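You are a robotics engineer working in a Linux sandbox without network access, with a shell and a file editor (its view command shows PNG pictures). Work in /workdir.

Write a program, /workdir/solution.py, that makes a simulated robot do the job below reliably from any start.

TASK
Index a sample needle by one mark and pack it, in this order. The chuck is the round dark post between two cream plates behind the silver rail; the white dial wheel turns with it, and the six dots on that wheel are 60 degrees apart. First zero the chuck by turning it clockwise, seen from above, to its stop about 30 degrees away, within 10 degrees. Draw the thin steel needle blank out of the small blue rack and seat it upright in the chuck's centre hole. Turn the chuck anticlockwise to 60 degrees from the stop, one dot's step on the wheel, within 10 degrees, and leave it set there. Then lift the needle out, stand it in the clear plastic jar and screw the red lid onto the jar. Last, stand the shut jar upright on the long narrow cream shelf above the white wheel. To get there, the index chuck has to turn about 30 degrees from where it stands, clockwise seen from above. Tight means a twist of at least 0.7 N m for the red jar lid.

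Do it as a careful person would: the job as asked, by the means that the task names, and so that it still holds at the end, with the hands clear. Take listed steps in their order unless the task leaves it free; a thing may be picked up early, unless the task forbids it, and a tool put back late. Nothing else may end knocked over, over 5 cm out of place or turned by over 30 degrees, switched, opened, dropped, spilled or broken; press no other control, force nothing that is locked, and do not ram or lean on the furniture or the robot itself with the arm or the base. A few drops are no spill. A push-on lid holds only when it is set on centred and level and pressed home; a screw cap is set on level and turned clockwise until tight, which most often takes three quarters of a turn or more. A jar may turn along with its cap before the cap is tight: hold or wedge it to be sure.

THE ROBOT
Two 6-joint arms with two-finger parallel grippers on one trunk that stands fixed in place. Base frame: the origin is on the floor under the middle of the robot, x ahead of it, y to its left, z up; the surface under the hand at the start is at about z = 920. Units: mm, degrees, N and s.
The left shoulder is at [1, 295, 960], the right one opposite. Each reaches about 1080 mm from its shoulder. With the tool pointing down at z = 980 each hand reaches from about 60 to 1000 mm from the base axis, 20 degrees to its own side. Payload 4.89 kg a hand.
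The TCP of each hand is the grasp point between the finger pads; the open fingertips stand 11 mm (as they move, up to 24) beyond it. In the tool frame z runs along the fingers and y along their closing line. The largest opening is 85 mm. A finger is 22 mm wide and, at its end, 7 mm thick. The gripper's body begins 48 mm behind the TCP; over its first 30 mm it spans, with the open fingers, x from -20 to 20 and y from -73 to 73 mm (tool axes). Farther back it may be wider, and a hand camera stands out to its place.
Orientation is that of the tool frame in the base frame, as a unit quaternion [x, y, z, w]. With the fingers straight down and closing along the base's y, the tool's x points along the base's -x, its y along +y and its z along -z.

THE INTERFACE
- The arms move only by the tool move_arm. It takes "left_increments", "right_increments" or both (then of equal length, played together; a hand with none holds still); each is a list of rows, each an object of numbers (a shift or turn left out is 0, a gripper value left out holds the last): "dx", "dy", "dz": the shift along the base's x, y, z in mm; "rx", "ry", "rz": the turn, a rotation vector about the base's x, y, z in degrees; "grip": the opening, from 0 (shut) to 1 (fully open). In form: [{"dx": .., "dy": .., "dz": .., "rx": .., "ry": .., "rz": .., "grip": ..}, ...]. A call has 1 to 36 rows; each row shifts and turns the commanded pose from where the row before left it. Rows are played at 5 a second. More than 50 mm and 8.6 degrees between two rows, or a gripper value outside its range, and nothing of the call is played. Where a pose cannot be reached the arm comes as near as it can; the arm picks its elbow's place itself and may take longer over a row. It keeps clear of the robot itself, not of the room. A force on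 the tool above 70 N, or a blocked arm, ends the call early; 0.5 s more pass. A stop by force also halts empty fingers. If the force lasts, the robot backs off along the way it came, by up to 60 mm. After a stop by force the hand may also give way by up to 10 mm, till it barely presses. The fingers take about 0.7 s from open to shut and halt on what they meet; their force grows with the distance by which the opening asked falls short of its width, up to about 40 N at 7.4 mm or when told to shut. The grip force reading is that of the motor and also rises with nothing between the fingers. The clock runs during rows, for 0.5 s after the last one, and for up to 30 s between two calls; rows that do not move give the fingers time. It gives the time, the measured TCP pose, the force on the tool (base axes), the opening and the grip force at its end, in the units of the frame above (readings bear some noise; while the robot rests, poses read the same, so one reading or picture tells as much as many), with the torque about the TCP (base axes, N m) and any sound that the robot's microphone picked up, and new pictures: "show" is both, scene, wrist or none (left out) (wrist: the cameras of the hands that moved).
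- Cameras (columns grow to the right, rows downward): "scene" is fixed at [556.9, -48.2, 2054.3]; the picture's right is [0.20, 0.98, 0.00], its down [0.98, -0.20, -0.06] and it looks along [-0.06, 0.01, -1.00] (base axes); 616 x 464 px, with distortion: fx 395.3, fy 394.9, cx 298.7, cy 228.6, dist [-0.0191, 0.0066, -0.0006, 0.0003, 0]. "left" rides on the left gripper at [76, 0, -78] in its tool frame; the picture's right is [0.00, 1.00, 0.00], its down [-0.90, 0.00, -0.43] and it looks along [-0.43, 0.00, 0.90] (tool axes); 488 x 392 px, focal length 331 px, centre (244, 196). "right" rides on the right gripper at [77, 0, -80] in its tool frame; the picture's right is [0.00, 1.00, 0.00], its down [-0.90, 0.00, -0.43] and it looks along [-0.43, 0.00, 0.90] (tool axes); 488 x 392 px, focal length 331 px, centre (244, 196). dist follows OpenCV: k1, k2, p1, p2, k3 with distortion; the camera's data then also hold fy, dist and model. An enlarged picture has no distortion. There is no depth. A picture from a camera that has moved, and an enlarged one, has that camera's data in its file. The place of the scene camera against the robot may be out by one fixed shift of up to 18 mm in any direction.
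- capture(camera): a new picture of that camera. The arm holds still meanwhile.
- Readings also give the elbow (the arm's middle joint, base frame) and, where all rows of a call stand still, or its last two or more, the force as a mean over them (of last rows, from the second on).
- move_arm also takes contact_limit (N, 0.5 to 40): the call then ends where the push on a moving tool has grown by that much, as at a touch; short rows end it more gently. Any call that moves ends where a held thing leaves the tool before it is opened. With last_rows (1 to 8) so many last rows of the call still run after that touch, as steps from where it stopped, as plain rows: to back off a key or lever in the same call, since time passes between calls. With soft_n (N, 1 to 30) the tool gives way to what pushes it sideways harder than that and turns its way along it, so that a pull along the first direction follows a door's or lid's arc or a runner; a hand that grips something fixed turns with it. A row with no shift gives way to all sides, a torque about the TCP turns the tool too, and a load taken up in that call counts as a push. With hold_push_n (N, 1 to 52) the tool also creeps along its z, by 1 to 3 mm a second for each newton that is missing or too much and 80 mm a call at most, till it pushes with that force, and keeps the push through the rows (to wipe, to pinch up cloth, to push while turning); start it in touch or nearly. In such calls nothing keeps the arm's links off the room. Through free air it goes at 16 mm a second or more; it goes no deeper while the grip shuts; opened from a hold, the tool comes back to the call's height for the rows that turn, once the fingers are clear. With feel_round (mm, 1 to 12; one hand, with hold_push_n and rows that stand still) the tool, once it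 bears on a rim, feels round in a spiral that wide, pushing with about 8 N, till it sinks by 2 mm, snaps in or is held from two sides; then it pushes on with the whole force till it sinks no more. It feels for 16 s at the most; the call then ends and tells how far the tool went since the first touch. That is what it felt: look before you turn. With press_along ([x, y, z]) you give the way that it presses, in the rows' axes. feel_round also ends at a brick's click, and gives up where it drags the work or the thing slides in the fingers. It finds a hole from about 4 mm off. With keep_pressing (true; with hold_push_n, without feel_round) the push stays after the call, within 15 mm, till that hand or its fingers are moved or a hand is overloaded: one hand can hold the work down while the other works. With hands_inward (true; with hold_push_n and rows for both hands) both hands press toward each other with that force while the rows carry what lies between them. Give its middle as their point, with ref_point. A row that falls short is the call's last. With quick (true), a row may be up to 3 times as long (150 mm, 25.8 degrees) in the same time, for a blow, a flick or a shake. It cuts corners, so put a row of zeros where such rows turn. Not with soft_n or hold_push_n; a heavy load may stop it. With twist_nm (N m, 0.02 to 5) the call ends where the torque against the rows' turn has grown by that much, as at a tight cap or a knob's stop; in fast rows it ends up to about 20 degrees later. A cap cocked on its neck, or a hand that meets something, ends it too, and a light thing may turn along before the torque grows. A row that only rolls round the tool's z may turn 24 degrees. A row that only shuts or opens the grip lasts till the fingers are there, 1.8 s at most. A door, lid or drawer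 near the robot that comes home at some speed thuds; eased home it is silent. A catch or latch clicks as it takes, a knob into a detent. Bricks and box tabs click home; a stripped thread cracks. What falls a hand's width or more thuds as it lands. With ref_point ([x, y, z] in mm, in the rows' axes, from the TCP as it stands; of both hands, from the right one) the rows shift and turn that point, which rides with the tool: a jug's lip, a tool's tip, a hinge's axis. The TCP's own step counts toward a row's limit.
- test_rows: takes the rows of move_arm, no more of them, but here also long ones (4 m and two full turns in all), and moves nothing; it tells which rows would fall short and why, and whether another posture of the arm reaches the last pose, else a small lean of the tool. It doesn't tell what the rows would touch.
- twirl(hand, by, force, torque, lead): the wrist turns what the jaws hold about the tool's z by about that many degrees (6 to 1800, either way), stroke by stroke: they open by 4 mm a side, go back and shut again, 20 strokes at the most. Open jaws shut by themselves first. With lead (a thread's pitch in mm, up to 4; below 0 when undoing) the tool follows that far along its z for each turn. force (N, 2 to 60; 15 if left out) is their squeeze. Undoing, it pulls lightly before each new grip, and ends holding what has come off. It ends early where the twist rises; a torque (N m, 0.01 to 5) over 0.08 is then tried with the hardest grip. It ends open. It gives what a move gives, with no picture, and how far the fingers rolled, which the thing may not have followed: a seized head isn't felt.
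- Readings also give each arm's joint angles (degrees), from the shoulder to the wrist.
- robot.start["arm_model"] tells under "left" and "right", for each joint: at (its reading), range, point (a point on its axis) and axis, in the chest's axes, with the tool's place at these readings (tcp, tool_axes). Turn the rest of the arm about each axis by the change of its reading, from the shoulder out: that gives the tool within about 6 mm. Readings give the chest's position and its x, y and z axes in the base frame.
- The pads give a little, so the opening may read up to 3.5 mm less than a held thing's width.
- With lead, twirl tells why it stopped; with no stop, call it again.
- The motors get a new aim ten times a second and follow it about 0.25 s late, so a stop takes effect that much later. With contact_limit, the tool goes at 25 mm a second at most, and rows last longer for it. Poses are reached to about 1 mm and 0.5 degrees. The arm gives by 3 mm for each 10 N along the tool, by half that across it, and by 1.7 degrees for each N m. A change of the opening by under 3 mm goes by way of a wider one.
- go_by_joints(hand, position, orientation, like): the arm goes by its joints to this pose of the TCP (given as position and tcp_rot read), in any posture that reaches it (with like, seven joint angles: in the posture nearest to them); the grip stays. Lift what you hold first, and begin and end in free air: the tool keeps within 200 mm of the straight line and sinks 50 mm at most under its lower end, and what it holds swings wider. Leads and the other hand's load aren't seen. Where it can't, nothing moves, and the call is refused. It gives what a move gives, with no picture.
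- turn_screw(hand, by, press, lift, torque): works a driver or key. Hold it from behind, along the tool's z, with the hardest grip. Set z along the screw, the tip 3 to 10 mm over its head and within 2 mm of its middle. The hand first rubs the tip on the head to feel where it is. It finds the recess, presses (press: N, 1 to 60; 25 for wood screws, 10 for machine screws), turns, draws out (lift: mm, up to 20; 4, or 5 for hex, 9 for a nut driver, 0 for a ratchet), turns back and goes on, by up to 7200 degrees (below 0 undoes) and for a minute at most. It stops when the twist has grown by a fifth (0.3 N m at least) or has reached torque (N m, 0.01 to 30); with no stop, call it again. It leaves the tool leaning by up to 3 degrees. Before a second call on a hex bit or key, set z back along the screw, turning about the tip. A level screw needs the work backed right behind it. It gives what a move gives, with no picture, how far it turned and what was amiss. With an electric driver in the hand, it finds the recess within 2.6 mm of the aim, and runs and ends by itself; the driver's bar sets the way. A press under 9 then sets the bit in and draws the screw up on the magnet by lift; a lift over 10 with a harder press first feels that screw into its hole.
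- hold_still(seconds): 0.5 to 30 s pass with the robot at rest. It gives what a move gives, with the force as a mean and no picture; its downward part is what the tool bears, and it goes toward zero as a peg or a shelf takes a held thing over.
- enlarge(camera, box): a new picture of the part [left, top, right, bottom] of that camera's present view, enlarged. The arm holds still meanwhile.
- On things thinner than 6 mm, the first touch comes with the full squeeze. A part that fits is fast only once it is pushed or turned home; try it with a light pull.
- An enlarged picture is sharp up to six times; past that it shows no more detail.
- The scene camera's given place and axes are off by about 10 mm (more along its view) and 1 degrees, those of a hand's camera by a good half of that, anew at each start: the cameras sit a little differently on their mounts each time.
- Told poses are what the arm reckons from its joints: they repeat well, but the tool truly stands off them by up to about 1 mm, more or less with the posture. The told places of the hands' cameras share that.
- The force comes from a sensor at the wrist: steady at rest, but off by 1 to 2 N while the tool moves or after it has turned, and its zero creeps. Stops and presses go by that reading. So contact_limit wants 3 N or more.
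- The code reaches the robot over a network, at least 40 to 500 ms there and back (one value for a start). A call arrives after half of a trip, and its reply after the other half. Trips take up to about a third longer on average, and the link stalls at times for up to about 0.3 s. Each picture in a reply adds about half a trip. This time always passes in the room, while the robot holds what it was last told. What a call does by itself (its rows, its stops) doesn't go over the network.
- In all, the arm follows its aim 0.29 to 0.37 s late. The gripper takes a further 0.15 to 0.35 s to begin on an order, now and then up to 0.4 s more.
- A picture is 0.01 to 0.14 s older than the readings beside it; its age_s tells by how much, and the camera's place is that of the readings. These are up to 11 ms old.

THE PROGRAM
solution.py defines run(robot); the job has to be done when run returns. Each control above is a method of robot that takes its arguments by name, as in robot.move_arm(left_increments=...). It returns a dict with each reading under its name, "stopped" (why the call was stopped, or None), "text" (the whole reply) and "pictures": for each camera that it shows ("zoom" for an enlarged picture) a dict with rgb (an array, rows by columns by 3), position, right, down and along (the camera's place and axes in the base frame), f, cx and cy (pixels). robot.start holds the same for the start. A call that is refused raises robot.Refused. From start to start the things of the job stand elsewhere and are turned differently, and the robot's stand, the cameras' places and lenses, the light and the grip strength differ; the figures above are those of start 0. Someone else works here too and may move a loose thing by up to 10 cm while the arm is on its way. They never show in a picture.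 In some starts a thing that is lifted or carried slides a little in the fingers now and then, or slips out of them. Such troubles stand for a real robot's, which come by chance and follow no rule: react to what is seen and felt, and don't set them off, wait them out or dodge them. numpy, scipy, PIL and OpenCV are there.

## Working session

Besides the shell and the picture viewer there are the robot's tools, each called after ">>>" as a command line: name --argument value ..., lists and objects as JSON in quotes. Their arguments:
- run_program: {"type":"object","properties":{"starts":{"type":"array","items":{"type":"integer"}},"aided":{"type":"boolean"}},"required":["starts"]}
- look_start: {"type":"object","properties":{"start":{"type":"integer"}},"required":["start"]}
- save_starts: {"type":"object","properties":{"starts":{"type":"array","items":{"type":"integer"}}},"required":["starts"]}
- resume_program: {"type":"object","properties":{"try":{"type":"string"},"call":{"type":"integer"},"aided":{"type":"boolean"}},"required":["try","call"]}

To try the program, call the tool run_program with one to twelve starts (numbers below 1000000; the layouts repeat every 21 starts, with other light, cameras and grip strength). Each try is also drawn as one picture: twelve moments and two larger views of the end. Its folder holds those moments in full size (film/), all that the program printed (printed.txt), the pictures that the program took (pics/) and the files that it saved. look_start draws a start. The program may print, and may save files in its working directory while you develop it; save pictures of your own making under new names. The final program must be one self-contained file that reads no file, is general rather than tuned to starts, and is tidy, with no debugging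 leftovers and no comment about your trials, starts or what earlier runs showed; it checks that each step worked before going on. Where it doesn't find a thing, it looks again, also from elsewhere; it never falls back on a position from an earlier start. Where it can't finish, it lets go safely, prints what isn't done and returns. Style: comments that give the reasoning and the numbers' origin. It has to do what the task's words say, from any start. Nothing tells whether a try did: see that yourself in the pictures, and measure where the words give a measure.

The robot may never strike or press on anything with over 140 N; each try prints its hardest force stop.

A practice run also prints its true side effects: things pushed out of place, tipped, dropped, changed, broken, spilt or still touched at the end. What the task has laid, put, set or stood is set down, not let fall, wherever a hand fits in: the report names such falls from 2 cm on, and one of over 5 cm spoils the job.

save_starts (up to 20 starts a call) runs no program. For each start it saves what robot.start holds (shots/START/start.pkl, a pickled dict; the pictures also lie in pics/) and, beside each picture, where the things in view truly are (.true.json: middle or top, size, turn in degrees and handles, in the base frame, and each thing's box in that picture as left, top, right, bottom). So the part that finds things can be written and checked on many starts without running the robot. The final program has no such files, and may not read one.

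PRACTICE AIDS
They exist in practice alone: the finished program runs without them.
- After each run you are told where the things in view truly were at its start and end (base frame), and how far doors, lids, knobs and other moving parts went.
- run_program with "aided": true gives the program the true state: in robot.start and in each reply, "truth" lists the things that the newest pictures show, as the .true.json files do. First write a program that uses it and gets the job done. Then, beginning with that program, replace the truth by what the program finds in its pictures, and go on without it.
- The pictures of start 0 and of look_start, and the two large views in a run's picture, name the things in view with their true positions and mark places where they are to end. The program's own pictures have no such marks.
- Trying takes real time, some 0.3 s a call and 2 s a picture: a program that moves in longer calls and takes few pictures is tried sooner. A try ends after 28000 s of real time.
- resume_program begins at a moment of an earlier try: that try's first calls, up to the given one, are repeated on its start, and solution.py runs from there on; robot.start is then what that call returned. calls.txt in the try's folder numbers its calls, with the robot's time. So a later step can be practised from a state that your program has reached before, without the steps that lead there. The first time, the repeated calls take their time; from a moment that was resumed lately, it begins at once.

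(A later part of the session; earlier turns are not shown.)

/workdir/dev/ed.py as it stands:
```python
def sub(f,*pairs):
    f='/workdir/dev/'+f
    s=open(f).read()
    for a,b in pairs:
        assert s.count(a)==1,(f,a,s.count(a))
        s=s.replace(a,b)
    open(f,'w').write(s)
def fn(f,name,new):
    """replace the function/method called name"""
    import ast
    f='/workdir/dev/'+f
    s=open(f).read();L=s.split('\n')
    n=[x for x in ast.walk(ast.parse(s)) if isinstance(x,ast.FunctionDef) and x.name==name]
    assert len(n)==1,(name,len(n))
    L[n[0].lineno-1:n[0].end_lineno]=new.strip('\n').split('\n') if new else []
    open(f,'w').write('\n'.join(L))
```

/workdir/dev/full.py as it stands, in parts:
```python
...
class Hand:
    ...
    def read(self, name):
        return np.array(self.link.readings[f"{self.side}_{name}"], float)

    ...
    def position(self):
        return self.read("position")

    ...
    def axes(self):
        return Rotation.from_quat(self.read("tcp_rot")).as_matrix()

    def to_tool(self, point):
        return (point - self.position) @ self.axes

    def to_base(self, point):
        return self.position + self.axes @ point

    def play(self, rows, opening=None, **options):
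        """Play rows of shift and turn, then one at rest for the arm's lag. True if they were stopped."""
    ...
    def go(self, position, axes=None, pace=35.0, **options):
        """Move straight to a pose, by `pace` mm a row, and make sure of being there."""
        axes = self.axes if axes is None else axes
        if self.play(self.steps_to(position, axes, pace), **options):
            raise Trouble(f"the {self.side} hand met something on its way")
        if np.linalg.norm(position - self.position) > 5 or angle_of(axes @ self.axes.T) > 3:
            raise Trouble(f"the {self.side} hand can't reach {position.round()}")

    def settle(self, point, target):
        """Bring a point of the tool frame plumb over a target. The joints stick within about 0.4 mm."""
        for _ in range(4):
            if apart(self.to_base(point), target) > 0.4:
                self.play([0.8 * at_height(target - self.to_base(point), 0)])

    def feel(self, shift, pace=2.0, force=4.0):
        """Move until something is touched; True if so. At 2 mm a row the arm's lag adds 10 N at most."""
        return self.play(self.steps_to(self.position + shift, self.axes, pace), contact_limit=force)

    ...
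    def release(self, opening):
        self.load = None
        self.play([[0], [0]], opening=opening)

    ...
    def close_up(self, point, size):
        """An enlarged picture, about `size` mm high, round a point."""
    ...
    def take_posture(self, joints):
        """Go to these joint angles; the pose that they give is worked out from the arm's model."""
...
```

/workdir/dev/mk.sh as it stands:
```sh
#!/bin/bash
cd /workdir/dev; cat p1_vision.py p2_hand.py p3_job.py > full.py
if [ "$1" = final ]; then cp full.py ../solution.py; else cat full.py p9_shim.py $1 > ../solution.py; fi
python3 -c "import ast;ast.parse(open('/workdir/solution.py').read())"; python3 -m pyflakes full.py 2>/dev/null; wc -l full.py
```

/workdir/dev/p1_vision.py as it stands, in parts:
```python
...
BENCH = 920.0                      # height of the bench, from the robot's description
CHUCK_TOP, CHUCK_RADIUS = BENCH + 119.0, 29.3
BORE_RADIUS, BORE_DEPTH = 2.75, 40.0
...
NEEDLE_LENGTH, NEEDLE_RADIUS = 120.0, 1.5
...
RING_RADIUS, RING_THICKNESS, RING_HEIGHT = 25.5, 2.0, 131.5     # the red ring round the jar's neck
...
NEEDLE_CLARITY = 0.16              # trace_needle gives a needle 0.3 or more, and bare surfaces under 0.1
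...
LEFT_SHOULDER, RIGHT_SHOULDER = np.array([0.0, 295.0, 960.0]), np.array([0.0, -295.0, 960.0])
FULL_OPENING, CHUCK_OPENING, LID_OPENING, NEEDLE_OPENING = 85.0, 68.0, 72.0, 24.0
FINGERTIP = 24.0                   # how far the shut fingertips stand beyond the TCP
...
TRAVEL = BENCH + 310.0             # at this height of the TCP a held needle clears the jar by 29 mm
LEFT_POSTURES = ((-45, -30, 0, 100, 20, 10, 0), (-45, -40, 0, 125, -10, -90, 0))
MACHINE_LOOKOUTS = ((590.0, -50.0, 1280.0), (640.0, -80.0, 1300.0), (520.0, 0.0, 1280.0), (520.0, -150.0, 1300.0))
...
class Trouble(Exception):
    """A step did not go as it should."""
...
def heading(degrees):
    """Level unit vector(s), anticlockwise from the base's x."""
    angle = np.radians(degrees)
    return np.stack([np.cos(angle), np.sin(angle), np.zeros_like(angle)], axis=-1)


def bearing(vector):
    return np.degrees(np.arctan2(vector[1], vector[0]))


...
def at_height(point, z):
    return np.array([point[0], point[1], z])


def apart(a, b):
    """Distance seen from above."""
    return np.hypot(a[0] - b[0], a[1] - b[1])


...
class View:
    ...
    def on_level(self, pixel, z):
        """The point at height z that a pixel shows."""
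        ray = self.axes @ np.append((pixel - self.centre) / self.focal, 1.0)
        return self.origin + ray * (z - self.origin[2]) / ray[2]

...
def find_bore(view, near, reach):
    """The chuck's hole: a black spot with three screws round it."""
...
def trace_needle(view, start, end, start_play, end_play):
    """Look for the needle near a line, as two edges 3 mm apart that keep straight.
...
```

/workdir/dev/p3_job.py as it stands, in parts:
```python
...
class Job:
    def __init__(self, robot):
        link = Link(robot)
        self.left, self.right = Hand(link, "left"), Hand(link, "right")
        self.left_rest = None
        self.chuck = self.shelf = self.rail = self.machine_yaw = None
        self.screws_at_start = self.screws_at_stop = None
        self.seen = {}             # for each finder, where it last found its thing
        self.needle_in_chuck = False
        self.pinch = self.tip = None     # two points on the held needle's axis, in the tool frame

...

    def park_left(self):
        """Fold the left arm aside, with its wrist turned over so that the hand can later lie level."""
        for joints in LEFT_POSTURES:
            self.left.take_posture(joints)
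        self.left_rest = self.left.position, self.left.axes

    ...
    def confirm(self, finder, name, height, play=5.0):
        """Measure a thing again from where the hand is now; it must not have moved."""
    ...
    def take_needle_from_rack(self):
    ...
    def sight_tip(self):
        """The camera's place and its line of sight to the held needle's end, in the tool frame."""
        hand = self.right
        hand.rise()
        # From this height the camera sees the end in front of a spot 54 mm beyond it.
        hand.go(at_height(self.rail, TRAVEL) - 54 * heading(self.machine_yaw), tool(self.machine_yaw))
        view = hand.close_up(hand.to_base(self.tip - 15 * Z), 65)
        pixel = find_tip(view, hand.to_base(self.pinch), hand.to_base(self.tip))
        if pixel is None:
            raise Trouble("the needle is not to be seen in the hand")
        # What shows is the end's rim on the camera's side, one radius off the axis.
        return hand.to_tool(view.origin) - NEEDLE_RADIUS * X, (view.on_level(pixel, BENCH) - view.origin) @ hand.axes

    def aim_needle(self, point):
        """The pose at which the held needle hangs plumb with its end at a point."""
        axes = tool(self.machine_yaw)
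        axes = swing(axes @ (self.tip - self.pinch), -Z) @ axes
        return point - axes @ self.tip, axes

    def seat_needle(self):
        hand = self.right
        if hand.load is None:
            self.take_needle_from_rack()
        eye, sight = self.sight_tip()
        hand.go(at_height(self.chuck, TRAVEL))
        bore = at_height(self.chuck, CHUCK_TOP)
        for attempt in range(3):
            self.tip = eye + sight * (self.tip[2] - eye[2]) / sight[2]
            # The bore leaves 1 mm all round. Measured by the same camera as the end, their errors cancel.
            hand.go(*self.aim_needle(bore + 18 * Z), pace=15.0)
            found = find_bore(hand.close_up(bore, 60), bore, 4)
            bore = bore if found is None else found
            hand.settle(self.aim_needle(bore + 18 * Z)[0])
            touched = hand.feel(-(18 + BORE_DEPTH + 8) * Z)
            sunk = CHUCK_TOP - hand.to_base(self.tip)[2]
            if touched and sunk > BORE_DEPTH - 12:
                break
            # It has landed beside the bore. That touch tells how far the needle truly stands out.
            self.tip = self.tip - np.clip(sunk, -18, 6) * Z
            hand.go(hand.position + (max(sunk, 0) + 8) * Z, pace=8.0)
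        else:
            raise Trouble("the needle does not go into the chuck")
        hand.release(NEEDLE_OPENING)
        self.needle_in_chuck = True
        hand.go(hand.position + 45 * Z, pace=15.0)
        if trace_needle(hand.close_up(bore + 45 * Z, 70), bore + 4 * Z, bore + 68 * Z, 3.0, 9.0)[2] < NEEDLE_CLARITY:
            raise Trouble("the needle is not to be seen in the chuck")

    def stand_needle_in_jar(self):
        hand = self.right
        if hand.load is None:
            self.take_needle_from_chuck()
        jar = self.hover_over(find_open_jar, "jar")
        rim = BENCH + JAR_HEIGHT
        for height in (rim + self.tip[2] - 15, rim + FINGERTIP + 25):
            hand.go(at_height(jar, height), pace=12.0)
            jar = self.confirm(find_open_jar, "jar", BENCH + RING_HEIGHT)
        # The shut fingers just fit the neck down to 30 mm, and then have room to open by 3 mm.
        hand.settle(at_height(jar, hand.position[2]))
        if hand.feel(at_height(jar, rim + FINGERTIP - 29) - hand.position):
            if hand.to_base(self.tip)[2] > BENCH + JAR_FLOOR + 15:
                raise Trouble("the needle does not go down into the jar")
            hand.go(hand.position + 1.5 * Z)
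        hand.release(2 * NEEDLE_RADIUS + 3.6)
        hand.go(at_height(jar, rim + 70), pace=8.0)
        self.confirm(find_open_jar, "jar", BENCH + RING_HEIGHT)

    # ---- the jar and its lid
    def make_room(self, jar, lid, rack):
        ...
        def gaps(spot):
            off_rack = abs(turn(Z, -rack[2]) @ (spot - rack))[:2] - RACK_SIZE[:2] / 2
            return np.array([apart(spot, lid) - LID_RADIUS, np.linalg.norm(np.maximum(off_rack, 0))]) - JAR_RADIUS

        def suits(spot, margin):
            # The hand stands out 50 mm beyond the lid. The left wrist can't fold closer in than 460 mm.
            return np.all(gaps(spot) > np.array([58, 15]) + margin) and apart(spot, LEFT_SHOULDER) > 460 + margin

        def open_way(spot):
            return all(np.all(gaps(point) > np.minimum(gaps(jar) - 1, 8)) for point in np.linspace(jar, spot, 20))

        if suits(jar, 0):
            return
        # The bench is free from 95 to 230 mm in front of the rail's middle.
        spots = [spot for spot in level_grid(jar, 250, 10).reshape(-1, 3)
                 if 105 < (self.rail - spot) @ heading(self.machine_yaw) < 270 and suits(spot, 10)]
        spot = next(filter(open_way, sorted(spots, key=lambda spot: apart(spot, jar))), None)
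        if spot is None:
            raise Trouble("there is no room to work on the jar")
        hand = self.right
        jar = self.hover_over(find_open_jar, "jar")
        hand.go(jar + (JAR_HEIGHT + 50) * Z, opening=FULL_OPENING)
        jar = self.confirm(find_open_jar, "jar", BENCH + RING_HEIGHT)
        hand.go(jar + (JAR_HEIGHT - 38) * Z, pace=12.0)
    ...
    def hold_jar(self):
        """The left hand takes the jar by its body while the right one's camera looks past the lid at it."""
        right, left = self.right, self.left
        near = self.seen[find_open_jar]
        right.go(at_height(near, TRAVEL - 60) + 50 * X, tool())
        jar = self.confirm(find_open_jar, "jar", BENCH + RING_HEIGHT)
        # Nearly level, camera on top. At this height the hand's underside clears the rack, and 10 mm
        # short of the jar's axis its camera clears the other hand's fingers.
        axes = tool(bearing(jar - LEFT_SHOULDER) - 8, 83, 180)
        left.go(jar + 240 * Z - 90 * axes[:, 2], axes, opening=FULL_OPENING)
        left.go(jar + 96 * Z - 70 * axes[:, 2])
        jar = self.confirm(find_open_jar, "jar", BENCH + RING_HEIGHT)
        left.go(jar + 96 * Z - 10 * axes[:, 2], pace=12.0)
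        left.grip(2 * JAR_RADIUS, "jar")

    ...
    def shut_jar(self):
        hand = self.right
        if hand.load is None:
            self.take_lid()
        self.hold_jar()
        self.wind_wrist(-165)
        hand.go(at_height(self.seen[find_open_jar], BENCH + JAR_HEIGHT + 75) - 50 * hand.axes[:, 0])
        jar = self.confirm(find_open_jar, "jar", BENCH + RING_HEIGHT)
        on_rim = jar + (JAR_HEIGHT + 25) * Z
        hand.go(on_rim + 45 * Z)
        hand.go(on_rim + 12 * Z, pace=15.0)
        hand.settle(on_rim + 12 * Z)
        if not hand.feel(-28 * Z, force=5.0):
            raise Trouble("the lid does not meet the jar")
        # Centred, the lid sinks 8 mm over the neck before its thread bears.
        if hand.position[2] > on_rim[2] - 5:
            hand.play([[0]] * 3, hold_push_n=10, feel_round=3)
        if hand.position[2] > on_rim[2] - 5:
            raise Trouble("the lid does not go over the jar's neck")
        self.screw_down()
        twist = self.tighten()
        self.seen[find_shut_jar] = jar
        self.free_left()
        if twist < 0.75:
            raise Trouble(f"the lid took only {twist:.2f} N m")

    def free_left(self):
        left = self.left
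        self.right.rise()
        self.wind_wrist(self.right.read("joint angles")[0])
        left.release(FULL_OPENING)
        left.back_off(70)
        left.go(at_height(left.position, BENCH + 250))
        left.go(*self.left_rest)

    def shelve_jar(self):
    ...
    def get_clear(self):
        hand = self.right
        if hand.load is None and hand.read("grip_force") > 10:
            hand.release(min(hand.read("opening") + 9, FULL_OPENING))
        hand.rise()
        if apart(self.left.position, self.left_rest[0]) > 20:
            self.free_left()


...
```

>>> resume_program --try "011_start3" --call 40 --aided true

```text
start 3: the program ran to its end; ended at 141 s after 58 calls; force stops 0; side effects: blank is still touched; picture: runs/019_start3/film.png
truly, at the start (base frame, mm): index chuck middle [685.0, -183.0, 1006.0], turned to 30.0 degrees (shut 0.0, open 240.0); needle blank middle [415.0, 98.0, 986.0], turned -90.0 degrees; index chuck bore top [685.0, -183.0, 1000.0], turned -60.0 degrees; needle jar middle [334.0, -26.0, 994.0], turned 120.0 degrees; narrow feed shelf top [800.0, -40.0, 1078.0], turned -90.0 degrees; needle pallet middle [711.0, -372.0, 1196.0], turned -90.0 degrees; needle pallet middle [710.0, -371.0, 1176.0], turned -91.0 degrees; blue needle rack middle [449.0, 100.0, 942.0], turned 0.0 degrees; red jar lid middle [380.0, -200.0, 927.0], turned -90.0 degrees; needle pallet middle [711.0, -373.0, 1155.0], turned -90.0 degrees; needle pallet middle [710.0, -372.0, 1135.0], turned -90.0 degrees; needle pallet middle [711.0, -371.0, 1114.0], turned -91.0 degrees; needle pallet middle [710.0, -373.0, 1094.0], turned -90.0 degrees; needle pallet middle [711.0, -372.0, 1073.0], turned -90.0 degrees;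 needle pallet middle [710.0, -371.0, 1053.0], turned -91.0 degrees; banded card pack middle [402.0, 295.0, 957.0], turned -90.0 degrees
truly, at the end (base frame, mm): index chuck middle [685.0, -183.0, 1006.0], turned to 0.2 degrees (shut 0.0, open 240.0); needle blank middle [685.0, -185.0, 1101.0], turned -135.0 degrees; index chuck bore top [685.0, -183.0, 1000.0], turned -90.0 degrees; narrow feed shelf top [800.0, -40.0, 1078.0], turned -90.0 degrees; needle pallet middle [710.0, -371.0, 1176.0], turned -91.0 degrees; needle pallet middle [711.0, -372.0, 1196.0], turned -90.0 degrees; needle pallet middle [711.0, -373.0, 1155.0], turned -90.0 degrees; needle pallet middle [710.0, -372.0, 1135.0], turned -90.0 degrees; needle pallet middle [711.0, -371.0, 1114.0], turned -91.0 degrees; needle pallet middle [710.0, -373.0, 1094.0], turned -90.0 degrees; needle pallet middle [711.0, -372.0, 1073.0], turned -90.0 degrees; needle pallet middle [710.0, -371.0, 1053.0], turned -91.0 degrees; needle pallet middle [711.0, -373.0, 1033.0], turned -90.0 degrees; needle pallet middle [710.0, -372.0, 1012.0], turned -90.0 degrees; needle pallet middle [711.0, -371.0, 992.0], turned -91.0 degrees; needle pallet middle [710.0, -373.0, 971.0], turned -90.0 degrees
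truly, parts that move: index chuck turns from 0 (shut) to 240 (open) degrees: 30 at the start, 0.2 to 30 on the way, 0.2 at the end; white index wheel turns from 0 (shut) to 240 (open) degrees: 0.5 at the start, 0.5 to 0.5 on the way, 0.5 at the end
[  1.   -0.4 132.2]
[-0.1 -0. ][ 0.1 -0.  -1.4]in
[0.8 0.5][ 1.2  0.5 -0. ]in
[-0. -0.][-0.  -0.1 -1.6]in
[-0.8  0.8][-0.7  0.7 -1.6]in
[-0.   0.1][-0.   0.3 -1.6]in
[-0.9 -0.6][-0.7 -0.5 -1.9]in
[-0.1 -1.1][ 0.1 -0.2  0.1]MISS
[ 0.8 -0.9][ 0.6 -0.8  0.1]MISS
[ 1.4 -0. ][ 1.3  0.1 -0. ]in
[1.4 1.5][1.3 1.3 0.2]MISS
[0.6 0.8][ 0.6  1.  -2.3]in
[-1.7  0.5][-1.3  0.6 -0. ]MISS
[-0.7 -0.2][-0.6 -0.1 -2.1]in
[-1.5 -0.6][-1.7 -0.6  0.1]MISS
[ 0.6 -1.6][ 0.2 -1.3 -0. ]MISS
[ 1.1 -0.8][ 0.8 -0.8  0.1]in
```

```bash
cd /workdir/dev && python3 - <<'E'
from ed import *
fn('p3_job.py','seat_needle','''
    def seat_needle(self):
        hand = self.right
        if hand.load is None:
            self.take_needle_from_rack()
        eye, sight = self.sight_tip()
        self.tip = eye + sight * (self.tip[2] - eye[2])
        bore = at_height(self.chuck, CHUCK_TOP)
        hand.go(at_height(bore, TRAVEL))
        # The bore leaves 1 mm all round. Measured by the same camera as the needle's end, their errors cancel.
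        hand.go(*self.aim_needle(bore + 18 * Z), pace=15.0)
        found = find_bore(hand.close_up(bore, 60), bore, 4)
        bore = bore if found is None else found
        for offset in [0 * X, 0 * X, *0.8 * heading(np.arange(0.0, 360, 60))]:
            hand.settle(self.tip, bore + offset)
            touched = hand.feel((CHUCK_TOP - BORE_DEPTH - 8 - hand.to_base(self.tip)[2]) * Z)
            sunk = CHUCK_TOP - hand.to_base(self.tip)[2]
            if touched and sunk > BORE_DEPTH - 12:
                break
            # It has landed beside the bore. That touch tells where the end lies on the line of sight.
            self.tip = self.tip - sight * np.clip(sunk, -12, 6)
            hand.go(hand.position + (CHUCK_TOP + 4 - hand.to_base(self.tip)[2]) * Z, pace=8.0)
        else:
            raise Trouble("the needle does not go into the chuck")
        hand.release(NEEDLE_OPENING)
        self.needle_in_chuck = True
        hand.go(hand.position + 45 * Z, pace=15.0)
        if trace_needle(hand.close_up(bore + 45 * Z, 70), bore + 4 * Z, bore + 68 * Z, 3.0, 9.0)[2] < NEEDLE_CLARITY:
            raise Trouble("the needle is not to be seen in the chuck")
''')
sub('p3_job.py',
('''        return hand.to_tool(view.origin) - NEEDLE_RADIUS * X, (view.on_level(pixel, BENCH) - view.origin) @ hand.axes
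''','''        sight = (view.on_level(pixel, BENCH) - view.origin) @ hand.axes
        return hand.to_tool(view.origin) - NEEDLE_RADIUS * X, sight / sight[2]
'''),
('hand.settle(at_height(jar, hand.position[2]))','hand.settle(FINGERTIP * Z, jar)'),
('        hand.settle(on_rim + 12 * Z)\n',''),
('''        hand.release(2 * NEEDLE_RADIUS + 3.6)
        hand.go(at_height(jar, rim + 70), pace=8.0)
        self.confirm(find_open_jar, "jar", BENCH + RING_HEIGHT)
''','''        hand.release(2 * NEEDLE_RADIUS + 3.0)
        hand.play([[0]] * 3)
        # Off the needle the fingers shut again, so that they can't wedge in the neck and lift the jar.
        hand.go(hand.position + 8 * Z, pace=3.0)
        hand.release(0.0)
        hand.go(at_height(jar, rim + 70), pace=8.0)
'''),
('''        left.go(jar + 240 * Z - 90 * axes[:, 2], axes, opening=FULL_OPENING)
''','''        self.swing_left(-bearing(jar - LEFT_SHOULDER))
        left.go(jar + 240 * Z - 90 * axes[:, 2], axes, opening=FULL_OPENING)
'''),
('''        left.go(*self.left_rest)
''','''        self.swing_left(-bearing(left.position - LEFT_SHOULDER))
        self.swing_left(LEFT_ASIDE)
'''),
('''        if apart(self.left.position, self.left_rest[0]) > 20:''','''        if self.left.read("joint angles")[0] > LEFT_ASIDE + 10:'''),
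('        self.left_rest = None\n',''),
('''            # The hand stands out 50 mm beyond the lid. The left wrist can't fold closer in than 460 mm.
            return np.all(gaps(spot) > np.array([58, 15]) + margin) and apart(spot, LEFT_SHOULDER) > 460 + margin
''','''            # The hand stands out 50 mm beyond the lid, and neither arm can fold close enough
            # to grip the jar from the side near its own shoulder.
            room = [*gaps(spot), apart(spot, LEFT_SHOULDER), apart(spot, RIGHT_SHOULDER)]
            return np.all(room > np.array([58, 10, 460, 370]) + margin)
'''),
('''        # The bench is free from 95 to 230 mm in front of the rail's middle.''','''        # The bench is free from 72 to 330 mm in front of the rail's middle.'''),
('if 105 <','if 110 <'))
fn('p3_job.py','park_left','''
    def swing_left(self, shoulder):
        """Fold the left arm, with the hand level 380 mm from the shoulder, and turn it to this angle."""
        self.left.take_posture((shoulder, -46, 0, 118, -12, -90, 0))

    def park_left(self):
        """Put the left arm aside. Its wrist turns over on the way, which it only does in two stages."""
        self.left.take_posture((LEFT_ASIDE, -30, 0, 100, 20, 10, 0))
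        self.swing_left(LEFT_ASIDE)
''')
sub('p1_vision.py',('LEFT_POSTURES = ((-45, -30, 0, 100, 20, 10, 0), (-45, -40, 0, 125, -10, -90, 0))',"LEFT_ASIDE = -45.0                 # shoulder angle at which the left arm is off the bench"))
E
./mk.sh
```

```text
1008 full.py
```

>>> run_program --starts '[1004,2005,3006,4008,5009,6010]'

```text
start 1004: the program ran to its end; ended at 327 s after 161 calls; force stops 0; side effects: none; picture: runs/020_start1004/film.png
truly, at the start (base frame, mm): index chuck middle [685.0, -133.0, 1006.0], turned to 30.0 degrees (shut 0.0, open 240.0); needle blank middle [366.0, 105.0, 986.0], turned -90.0 degrees; index chuck bore top [685.0, -133.0, 1000.0], turned -60.0 degrees; needle jar middle [464.0, -107.0, 994.0], turned -134.0 degrees; narrow feed shelf top [800.0, 10.0, 1078.0], turned -90.0 degrees; blue needle rack middle [400.0, 107.0, 942.0], turned 0.0 degrees; red jar lid middle [380.0, -150.0, 927.0], turned -90.0 degrees; white index wheel middle [654.0, 68.0, 975.0], turned to 30.0 degrees (shut 0.0, open 240.0); needle pallet middle [711.0, -322.0, 1196.0], turned -90.0 degrees; banded card pack middle [402.0, 345.0, 957.0], turned -90.0 degrees; needle pallet middle [710.0, -321.0, 1176.0], turned -91.0 degrees; needle pallet middle [711.0, -323.0, 1155.0], turned -90.0 degrees; card holder middle [400.0, 345.0, 950.0], turned -90.0 degrees; needle pallet middle [710.0, -322.0, 1135.0], turned -90.0 degrees
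truly, at the end (base frame, mm): index chuck middle [685.0, -133.0, 1006.0], turned to 60.0 degrees (shut 0.0, open 240.0); needle blank middle [474.0, -73.0, 983.0], turned -61.0 degrees; index chuck bore top [685.0, -133.0, 1000.0], turned -30.0 degrees; needle jar middle [486.0, -77.0, 994.0], turned -133.0 degrees; narrow feed shelf top [800.0, 10.0, 1078.0], turned -90.0 degrees; red jar lid middle [486.0, -77.0, 1064.0], turned -176.0 degrees; blue needle rack middle [401.0, 107.0, 942.0], turned 0.0 degrees; white index wheel middle [654.0, 68.0, 975.0], turned to 60.0 degrees (shut 0.0, open 240.0); needle pallet middle [711.0, -322.0, 1196.0], turned -90.0 degrees; needle pallet middle [710.0, -321.0, 1176.0], turned -91.0 degrees; needle pallet middle [711.0, -323.0, 1155.0], turned -90.0 degrees; needle pallet middle [710.0, -322.0, 1135.0], turned -90.0 degrees; needle pallet middle [711.0, -321.0, 1114.0], turned -91.0 degrees; needle pallet middle [710.0, -323.0, 1094.0], turned -90.0 degrees; needle pallet middle [711.0, -322.0, 1073.0], turned -90.0 degrees; needle pallet middle [710.0, -321.0, 1053.0], turned -91.0 degrees
truly, parts that move: index chuck turns from 0 (shut) to 240 (open) degrees: 30 at the start, 0.4 to 60 on the way, 60 at the end; white index wheel turns from 0 (shut) to 240 (open) degrees: 30 at the start, 0.4 to 60 on the way, 60 at the end
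Stopped: the robot refused go_by_joints: it found no way there; nothing moved. Not done: screwing the lid on; standing the jar on the shelf

start 2005: the program ran to its end; ended at 166 s after 84 calls; force stops 0; side effects: none; picture: runs/020_start2005/film.png
truly, at the start (base frame, mm): index chuck middle [685.0, -133.0, 1006.0], turned to 30.0 degrees (shut 0.0, open 240.0); needle blank middle [366.0, 206.0, 986.0], turned -90.0 degrees; index chuck bore top [685.0, -133.0, 1000.0], turned -60.0 degrees; needle jar middle [433.0, 55.0, 994.0], turned 176.0 degrees; narrow feed shelf top [800.0, 10.0, 1078.0], turned -90.0 degrees; blue needle rack middle [400.0, 208.0, 942.0], turned 0.0 degrees; red jar lid middle [380.0, -150.0, 927.0], turned -90.0 degrees; banded card pack middle [402.0, 345.0, 957.0], turned -90.0 degrees; card holder middle [400.0, 345.0, 950.0], turned -90.0 degrees; needle pallet middle [711.0, -322.0, 1196.0], turned -90.0 degrees; needle pallet middle [710.0, -321.0, 1176.0], turned -90.0 degrees; needle pallet middle [711.0, -323.0, 1155.0], turned -89.0 degrees; needle pallet middle [710.0, -322.0, 1135.0], turned -90.0 degrees; needle pallet middle [711.0, -321.0, 1114.0], turned -91.0 degrees; white index wheel middle [654.0, 68.0, 975.0], turned to 30.0 degrees (shut 0.0, open 240.0); needle pallet middle [710.0, -323.0, 1094.0], turned -90.0 degrees
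truly, at the end (base frame, mm): index chuck middle [685.0, -133.0, 1006.0], turned to 60.2 degrees (shut 0.0, open 240.0); needle blank middle [294.0, 42.0, 922.0], turned -112.0 degrees; index chuck bore top [685.0, -133.0, 1000.0], turned -30.0 degrees; needle jar middle [433.0, 55.0, 994.0], turned 176.0 degrees; narrow feed shelf top [800.0, 10.0, 1078.0], turned -90.0 degrees; banded card pack middle [402.0, 345.0, 957.0], turned -90.0 degrees; red jar lid middle [380.0, -150.0, 927.0], turned -90.0 degrees; card holder middle [400.0, 345.0, 950.0], turned -90.0 degrees; blue needle rack middle [400.0, 208.0, 942.0], turned 0.0 degrees; white index wheel middle [654.0, 68.0, 975.0], turned to 60.2 degrees (shut 0.0, open 240.0)
truly, parts that move: index chuck turns from 0 (shut) to 240 (open) degrees: 30 at the start, 0.4 to 60.2 on the way, 60.2 at the end; white index wheel turns from 0 (shut) to 240 (open) degrees: 30 at the start, 0.4 to 60.2 on the way, 60.2 at the end
Stopped: what the right hand held has slipped out. Not done: standing the needle in the jar; screwing the lid on; standing the jar on the shelf

start 3006: the program ran to its end; ended at 276 s after 130 calls; force stops 0; side effects: needle jar/cap is still touched; picture: runs/020_start3006/film.png
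truly, at the start (base frame, mm): index chuck middle [685.0, -183.0, 1006.0], turned to 30.0 degrees (shut 0.0, open 240.0); needle blank middle [415.0, 98.0, 986.0], turned -90.0 degrees; index chuck bore top [685.0, -183.0, 1000.0], turned -60.0 degrees; needle jar middle [334.0, -26.0, 994.0], turned 120.0 degrees; narrow feed shelf top [800.0, -40.0, 1078.0], turned -90.0 degrees; needle pallet middle [711.0, -372.0, 1196.0], turned -90.0 degrees; needle pallet middle [710.0, -371.0, 1176.0], turned -91.0 degrees; blue needle rack middle [449.0, 100.0, 942.0], turned 0.0 degrees; red jar lid middle [380.0, -200.0, 927.0], turned -90.0 degrees; needle pallet middle [711.0, -373.0, 1155.0], turned -90.0 degrees; needle pallet middle [710.0, -372.0, 1135.0], turned -90.0 degrees; needle pallet middle [711.0, -371.0, 1114.0], turned -91.0 degrees; banded card pack middle [402.0, 295.0, 957.0], turned -90.0 degrees; needle pallet middle [710.0, -373.0, 1094.0], turned -90.0 degrees; card holder middle [400.0, 295.0, 950.0], turned -90.0 degrees; needle pallet middle [711.0, -372.0, 1073.0], turned -90.0 degrees
truly, at the end (base frame, mm): index chuck middle [685.0, -183.0, 1006.0], turned to 60.4 degrees (shut 0.0, open 240.0); needle blank middle [322.0, -24.0, 983.0], turned -61.0 degrees; index chuck bore top [685.0, -183.0, 1000.0], turned -30.0 degrees; needle jar middle [332.0, -28.0, 994.0], turned 119.0 degrees; narrow feed shelf top [800.0, -40.0, 1078.0], turned -90.0 degrees; red jar lid middle [333.0, -28.0, 1230.0], turned -129.0 degrees; blue needle rack middle [449.0, 99.0, 942.0], turned 0.0 degrees; banded card pack middle [402.0, 295.0, 957.0], turned -90.0 degrees; card holder middle [400.0, 295.0, 950.0], turned -90.0 degrees; white index wheel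 middle [654.0, 18.0, 975.0], turned to 60.4 degrees (shut 0.0, open 240.0)
truly, parts that move: index chuck turns from 0 (shut) to 240 (open) degrees: 30 at the start, 0.4 to 60.5 on the way, 60.4 at the end; white index wheel turns from 0 (shut) to 240 (open) degrees: 30 at the start, 0.4 to 60.5 on the way, 60.4 at the end
Stopped: the robot refused go_by_joints: it found no way there; nothing moved. Not done: screwing the lid on; standing the jar on the shelf

start 4008: the program ran to its end; ended at 315 s after 173 calls; force stops 0; side effects: none; picture: runs/020_start4008/film.png
truly, at the start (base frame, mm): index chuck middle [735.0, -183.0, 1006.0], turned to 30.0 degrees (shut 0.0, open 240.0); needle blank middle [416.0, 174.0, 986.0], turned -90.0 degrees; index chuck bore top [735.0, -183.0, 1000.0], turned -60.0 degrees; needle jar middle [399.0, 15.0, 994.0], turned 65.0 degrees; narrow feed shelf top [850.0, -40.0, 1078.0], turned -90.0 degrees; red jar lid middle [430.0, -200.0, 927.0], turned -90.0 degrees; blue needle rack middle [450.0, 176.0, 942.0], turned 0.0 degrees; needle pallet middle [761.0, -372.0, 1196.0], turned -90.0 degrees; needle pallet middle [760.0, -371.0, 1176.0], turned -90.0 degrees; needle pallet middle [761.0, -373.0, 1155.0], turned -89.0 degrees; banded card pack middle [452.0, 295.0, 957.0], turned -90.0 degrees; needle pallet middle [760.0, -372.0, 1135.0], turned -90.0 degrees; needle pallet middle [761.0, -371.0, 1114.0], turned -91.0 degrees; card holder middle [450.0, 295.0, 950.0], turned -90.0 degrees; needle pallet middle [760.0, -373.0, 1094.0], turned -90.0 degrees; needle pallet middle [761.0, -372.0, 1073.0], turned -90.0 degrees
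truly, at the end (base frame, mm): index chuck middle [735.0, -183.0, 1006.0], turned to 59.8 degrees (shut 0.0, open 240.0); needle blank middle [386.0, 18.0, 983.0], turned -66.0 degrees; index chuck bore top [735.0, -183.0, 1000.0], turned -30.0 degrees; needle jar middle [397.0, 17.0, 994.0], turned 61.0 degrees; narrow feed shelf top [850.0, -40.0, 1078.0], turned -90.0 degrees; red jar lid middle [397.0, 17.0, 1064.0], turned 174.0 degrees; white index wheel middle [704.0, 18.0, 975.0], turned to 59.8 degrees (shut 0.0, open 240.0); blue needle rack middle [450.0, 176.0, 942.0], turned 0.0 degrees; banded card pack middle [452.0, 295.0, 957.0], turned -90.0 degrees; needle pallet middle [761.0, -372.0, 1196.0], turned -90.0 degrees; needle pallet middle [760.0, -371.0, 1176.0], turned -90.0 degrees
truly, parts that move: index chuck turns from 0 (shut) to 240 (open) degrees: 30 at the start, 0.2 to 59.8 on the way, 59.8 at the end; white index wheel turns from 0 (shut) to 240 (open) degrees: 30 at the start, 0.2 to 59.8 on the way, 59.8 at the end
Stopped: the jar is not to be seen. Not done: screwing the lid on; standing the jar on the shelf

start 5009: the program ran to its end; ended at 8 s after 6 calls; force stops 0; side effects: none; picture: runs/020_start5009/film.png
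truly, at the start (base frame, mm): index chuck middle [685.0, -133.0, 1006.0], turned to 30.0 degrees (shut 0.0, open 240.0); needle blank middle [440.0, 149.0, 986.0], turned -90.0 degrees; index chuck bore top [685.0, -133.0, 1000.0], turned -60.0 degrees; needle jar middle [401.0, -229.0, 994.0], turned 21.0 degrees; narrow feed shelf top [800.0, 10.0, 1078.0], turned -90.0 degrees; needle pallet middle [711.0, -322.0, 1196.0], turned -90.0 degrees; needle pallet middle [710.0, -321.0, 1176.0], turned -91.0 degrees; needle pallet middle [711.0, -323.0, 1155.0], turned -90.0 degrees; needle pallet middle [710.0, -322.0, 1135.0], turned -90.0 degrees; needle pallet middle [711.0, -321.0, 1114.0], turned -91.0 degrees; needle pallet middle [710.0, -323.0, 1094.0], turned -90.0 degrees; needle pallet middle [711.0, -322.0, 1073.0], turned -90.0 degrees; needle pallet middle [710.0, -321.0, 1053.0], turned -91.0 degrees; needle pallet middle [711.0, -323.0, 1033.0], turned -90.0 degrees; needle pallet middle [710.0, -322.0, 1012.0], turned -90.0 degrees; needle pallet middle [711.0, -321.0, 992.0], turned -91.0 degrees
truly, at the end (base frame, mm): index chuck middle [685.0, -133.0, 1006.0], turned to 30.0 degrees (shut 0.0, open 240.0); needle blank middle [440.0, 149.0, 986.0], turned -90.0 degrees; index chuck bore top [685.0, -133.0, 1000.0], turned -60.0 degrees; needle jar middle [401.0, -229.0, 994.0], turned 21.0 degrees; narrow feed shelf top [800.0, 10.0, 1078.0], turned -90.0 degrees; needle pallet middle [711.0, -322.0, 1196.0], turned -90.0 degrees; blue needle rack middle [477.0, 150.0, 942.0], turned 0.0 degrees; needle pallet middle [710.0, -321.0, 1176.0], turned -91.0 degrees; needle pallet middle [711.0, -323.0, 1155.0], turned -90.0 degrees; needle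 pallet middle [710.0, -322.0, 1135.0], turned -90.0 degrees; needle pallet middle [711.0, -321.0, 1114.0], turned -91.0 degrees; red jar lid middle [380.0, -150.0, 927.0], turned -90.0 degrees; needle pallet middle [710.0, -323.0, 1094.0], turned -90.0 degrees; needle pallet middle [711.0, -322.0, 1073.0], turned -90.0 degrees; white index wheel middle [654.0, 68.0, 975.0], turned to 30.0 degrees (shut 0.0, open 240.0); needle pallet middle [710.0, -321.0, 1053.0], turned -91.0 degrees
truly, parts that move: index chuck turns from 0 (shut) to 240 (open) degrees: 30 at the start, 30 to 30 on the way, 30 at the end; white index wheel turns from 0 (shut) to 240 (open) degrees: 30 at the start, 30 to 30 on the way, 30 at the end
Stopped: the robot refused go_by_joints: it found no way there; nothing moved. Not done: clearing the left arm; finding the chuck and the shelf; zeroing the chuck; seating the needle in the chuck; indexing the chuck; standing the needle in the jar; screwing the lid on; standing the jar on the shelf

start 6010: the program ran to its end; ended at 289 s after 173 calls; force stops 0; side effects: none; picture: runs/020_start6010/film.png
truly, at the start (base frame, mm): index chuck middle [685.0, -133.0, 1006.0], turned to 30.0 degrees (shut 0.0, open 240.0); needle blank middle [366.0, 183.0, 986.0], turned -90.0 degrees; index chuck bore top [685.0, -133.0, 1000.0], turned -60.0 degrees; needle jar middle [430.0, -11.0, 994.0], turned -74.0 degrees; narrow feed shelf top [800.0, 10.0, 1078.0], turned -90.0 degrees; blue needle rack middle [400.0, 185.0, 942.0], turned 0.0 degrees; banded card pack middle [402.0, 345.0, 957.0], turned -90.0 degrees; card holder middle [400.0, 345.0, 950.0], turned -90.0 degrees; red jar lid middle [380.0,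 -150.0, 927.0], turned -90.0 degrees; needle pallet middle [711.0, -322.0, 1196.0], turned -90.0 degrees; white index wheel middle [654.0, 68.0, 975.0], turned to 30.0 degrees (shut 0.0, open 240.0); needle pallet middle [710.0, -321.0, 1176.0], turned -91.0 degrees; needle pallet middle [711.0, -323.0, 1155.0], turned -90.0 degrees; needle pallet middle [710.0, -322.0, 1135.0], turned -90.0 degrees
truly, at the end (base frame, mm): index chuck middle [685.0, -133.0, 1006.0], turned to 62.1 degrees (shut 0.0, open 240.0); needle blank middle [439.0, -8.0, 983.0], turned -67.0 degrees; index chuck bore top [685.0, -133.0, 1000.0], turned -28.0 degrees; needle jar middle [429.0, -10.0, 994.0], turned -81.0 degrees; narrow feed shelf top [800.0, 10.0, 1078.0], turned -90.0 degrees; red jar lid middle [429.0, -10.0, 1064.0], turned 178.0 degrees; needle pallet middle [711.0, -322.0, 1196.0], turned -90.0 degrees; white index wheel middle [654.0, 68.0, 975.0], turned to 62.1 degrees (shut 0.0, open 240.0); needle pallet middle [711.0, -323.0, 1155.0], turned -90.0 degrees; needle pallet middle [711.0, -321.0, 1114.0], turned -91.0 degrees; banded card pack middle [402.0, 345.0, 957.0], turned -90.0 degrees; needle pallet middle [710.0, -323.0, 1094.0], turned -90.0 degrees; blue needle rack middle [400.0, 184.0, 942.0], turned 0.0 degrees; card holder middle [400.0, 345.0, 950.0], turned -90.0 degrees; needle pallet middle [711.0, -322.0, 1073.0], turned -90.0 degrees; needle pallet middle [710.0, -321.0, 1053.0], turned -91.0 degrees
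truly, parts that move: index chuck turns from 0 (shut) to 240 (open) degrees: 30 at the start, 0.4 to 62.1 on the way, 62.1 at the end; white index wheel turns from 0 (shut) to 240 (open) degrees: 30 at the start, 0.4 to 62.1 on the way, 62.1 at the end
Stopped: the jar is not to be seen. Not done: screwing the lid on; standing the jar on the shelf
```

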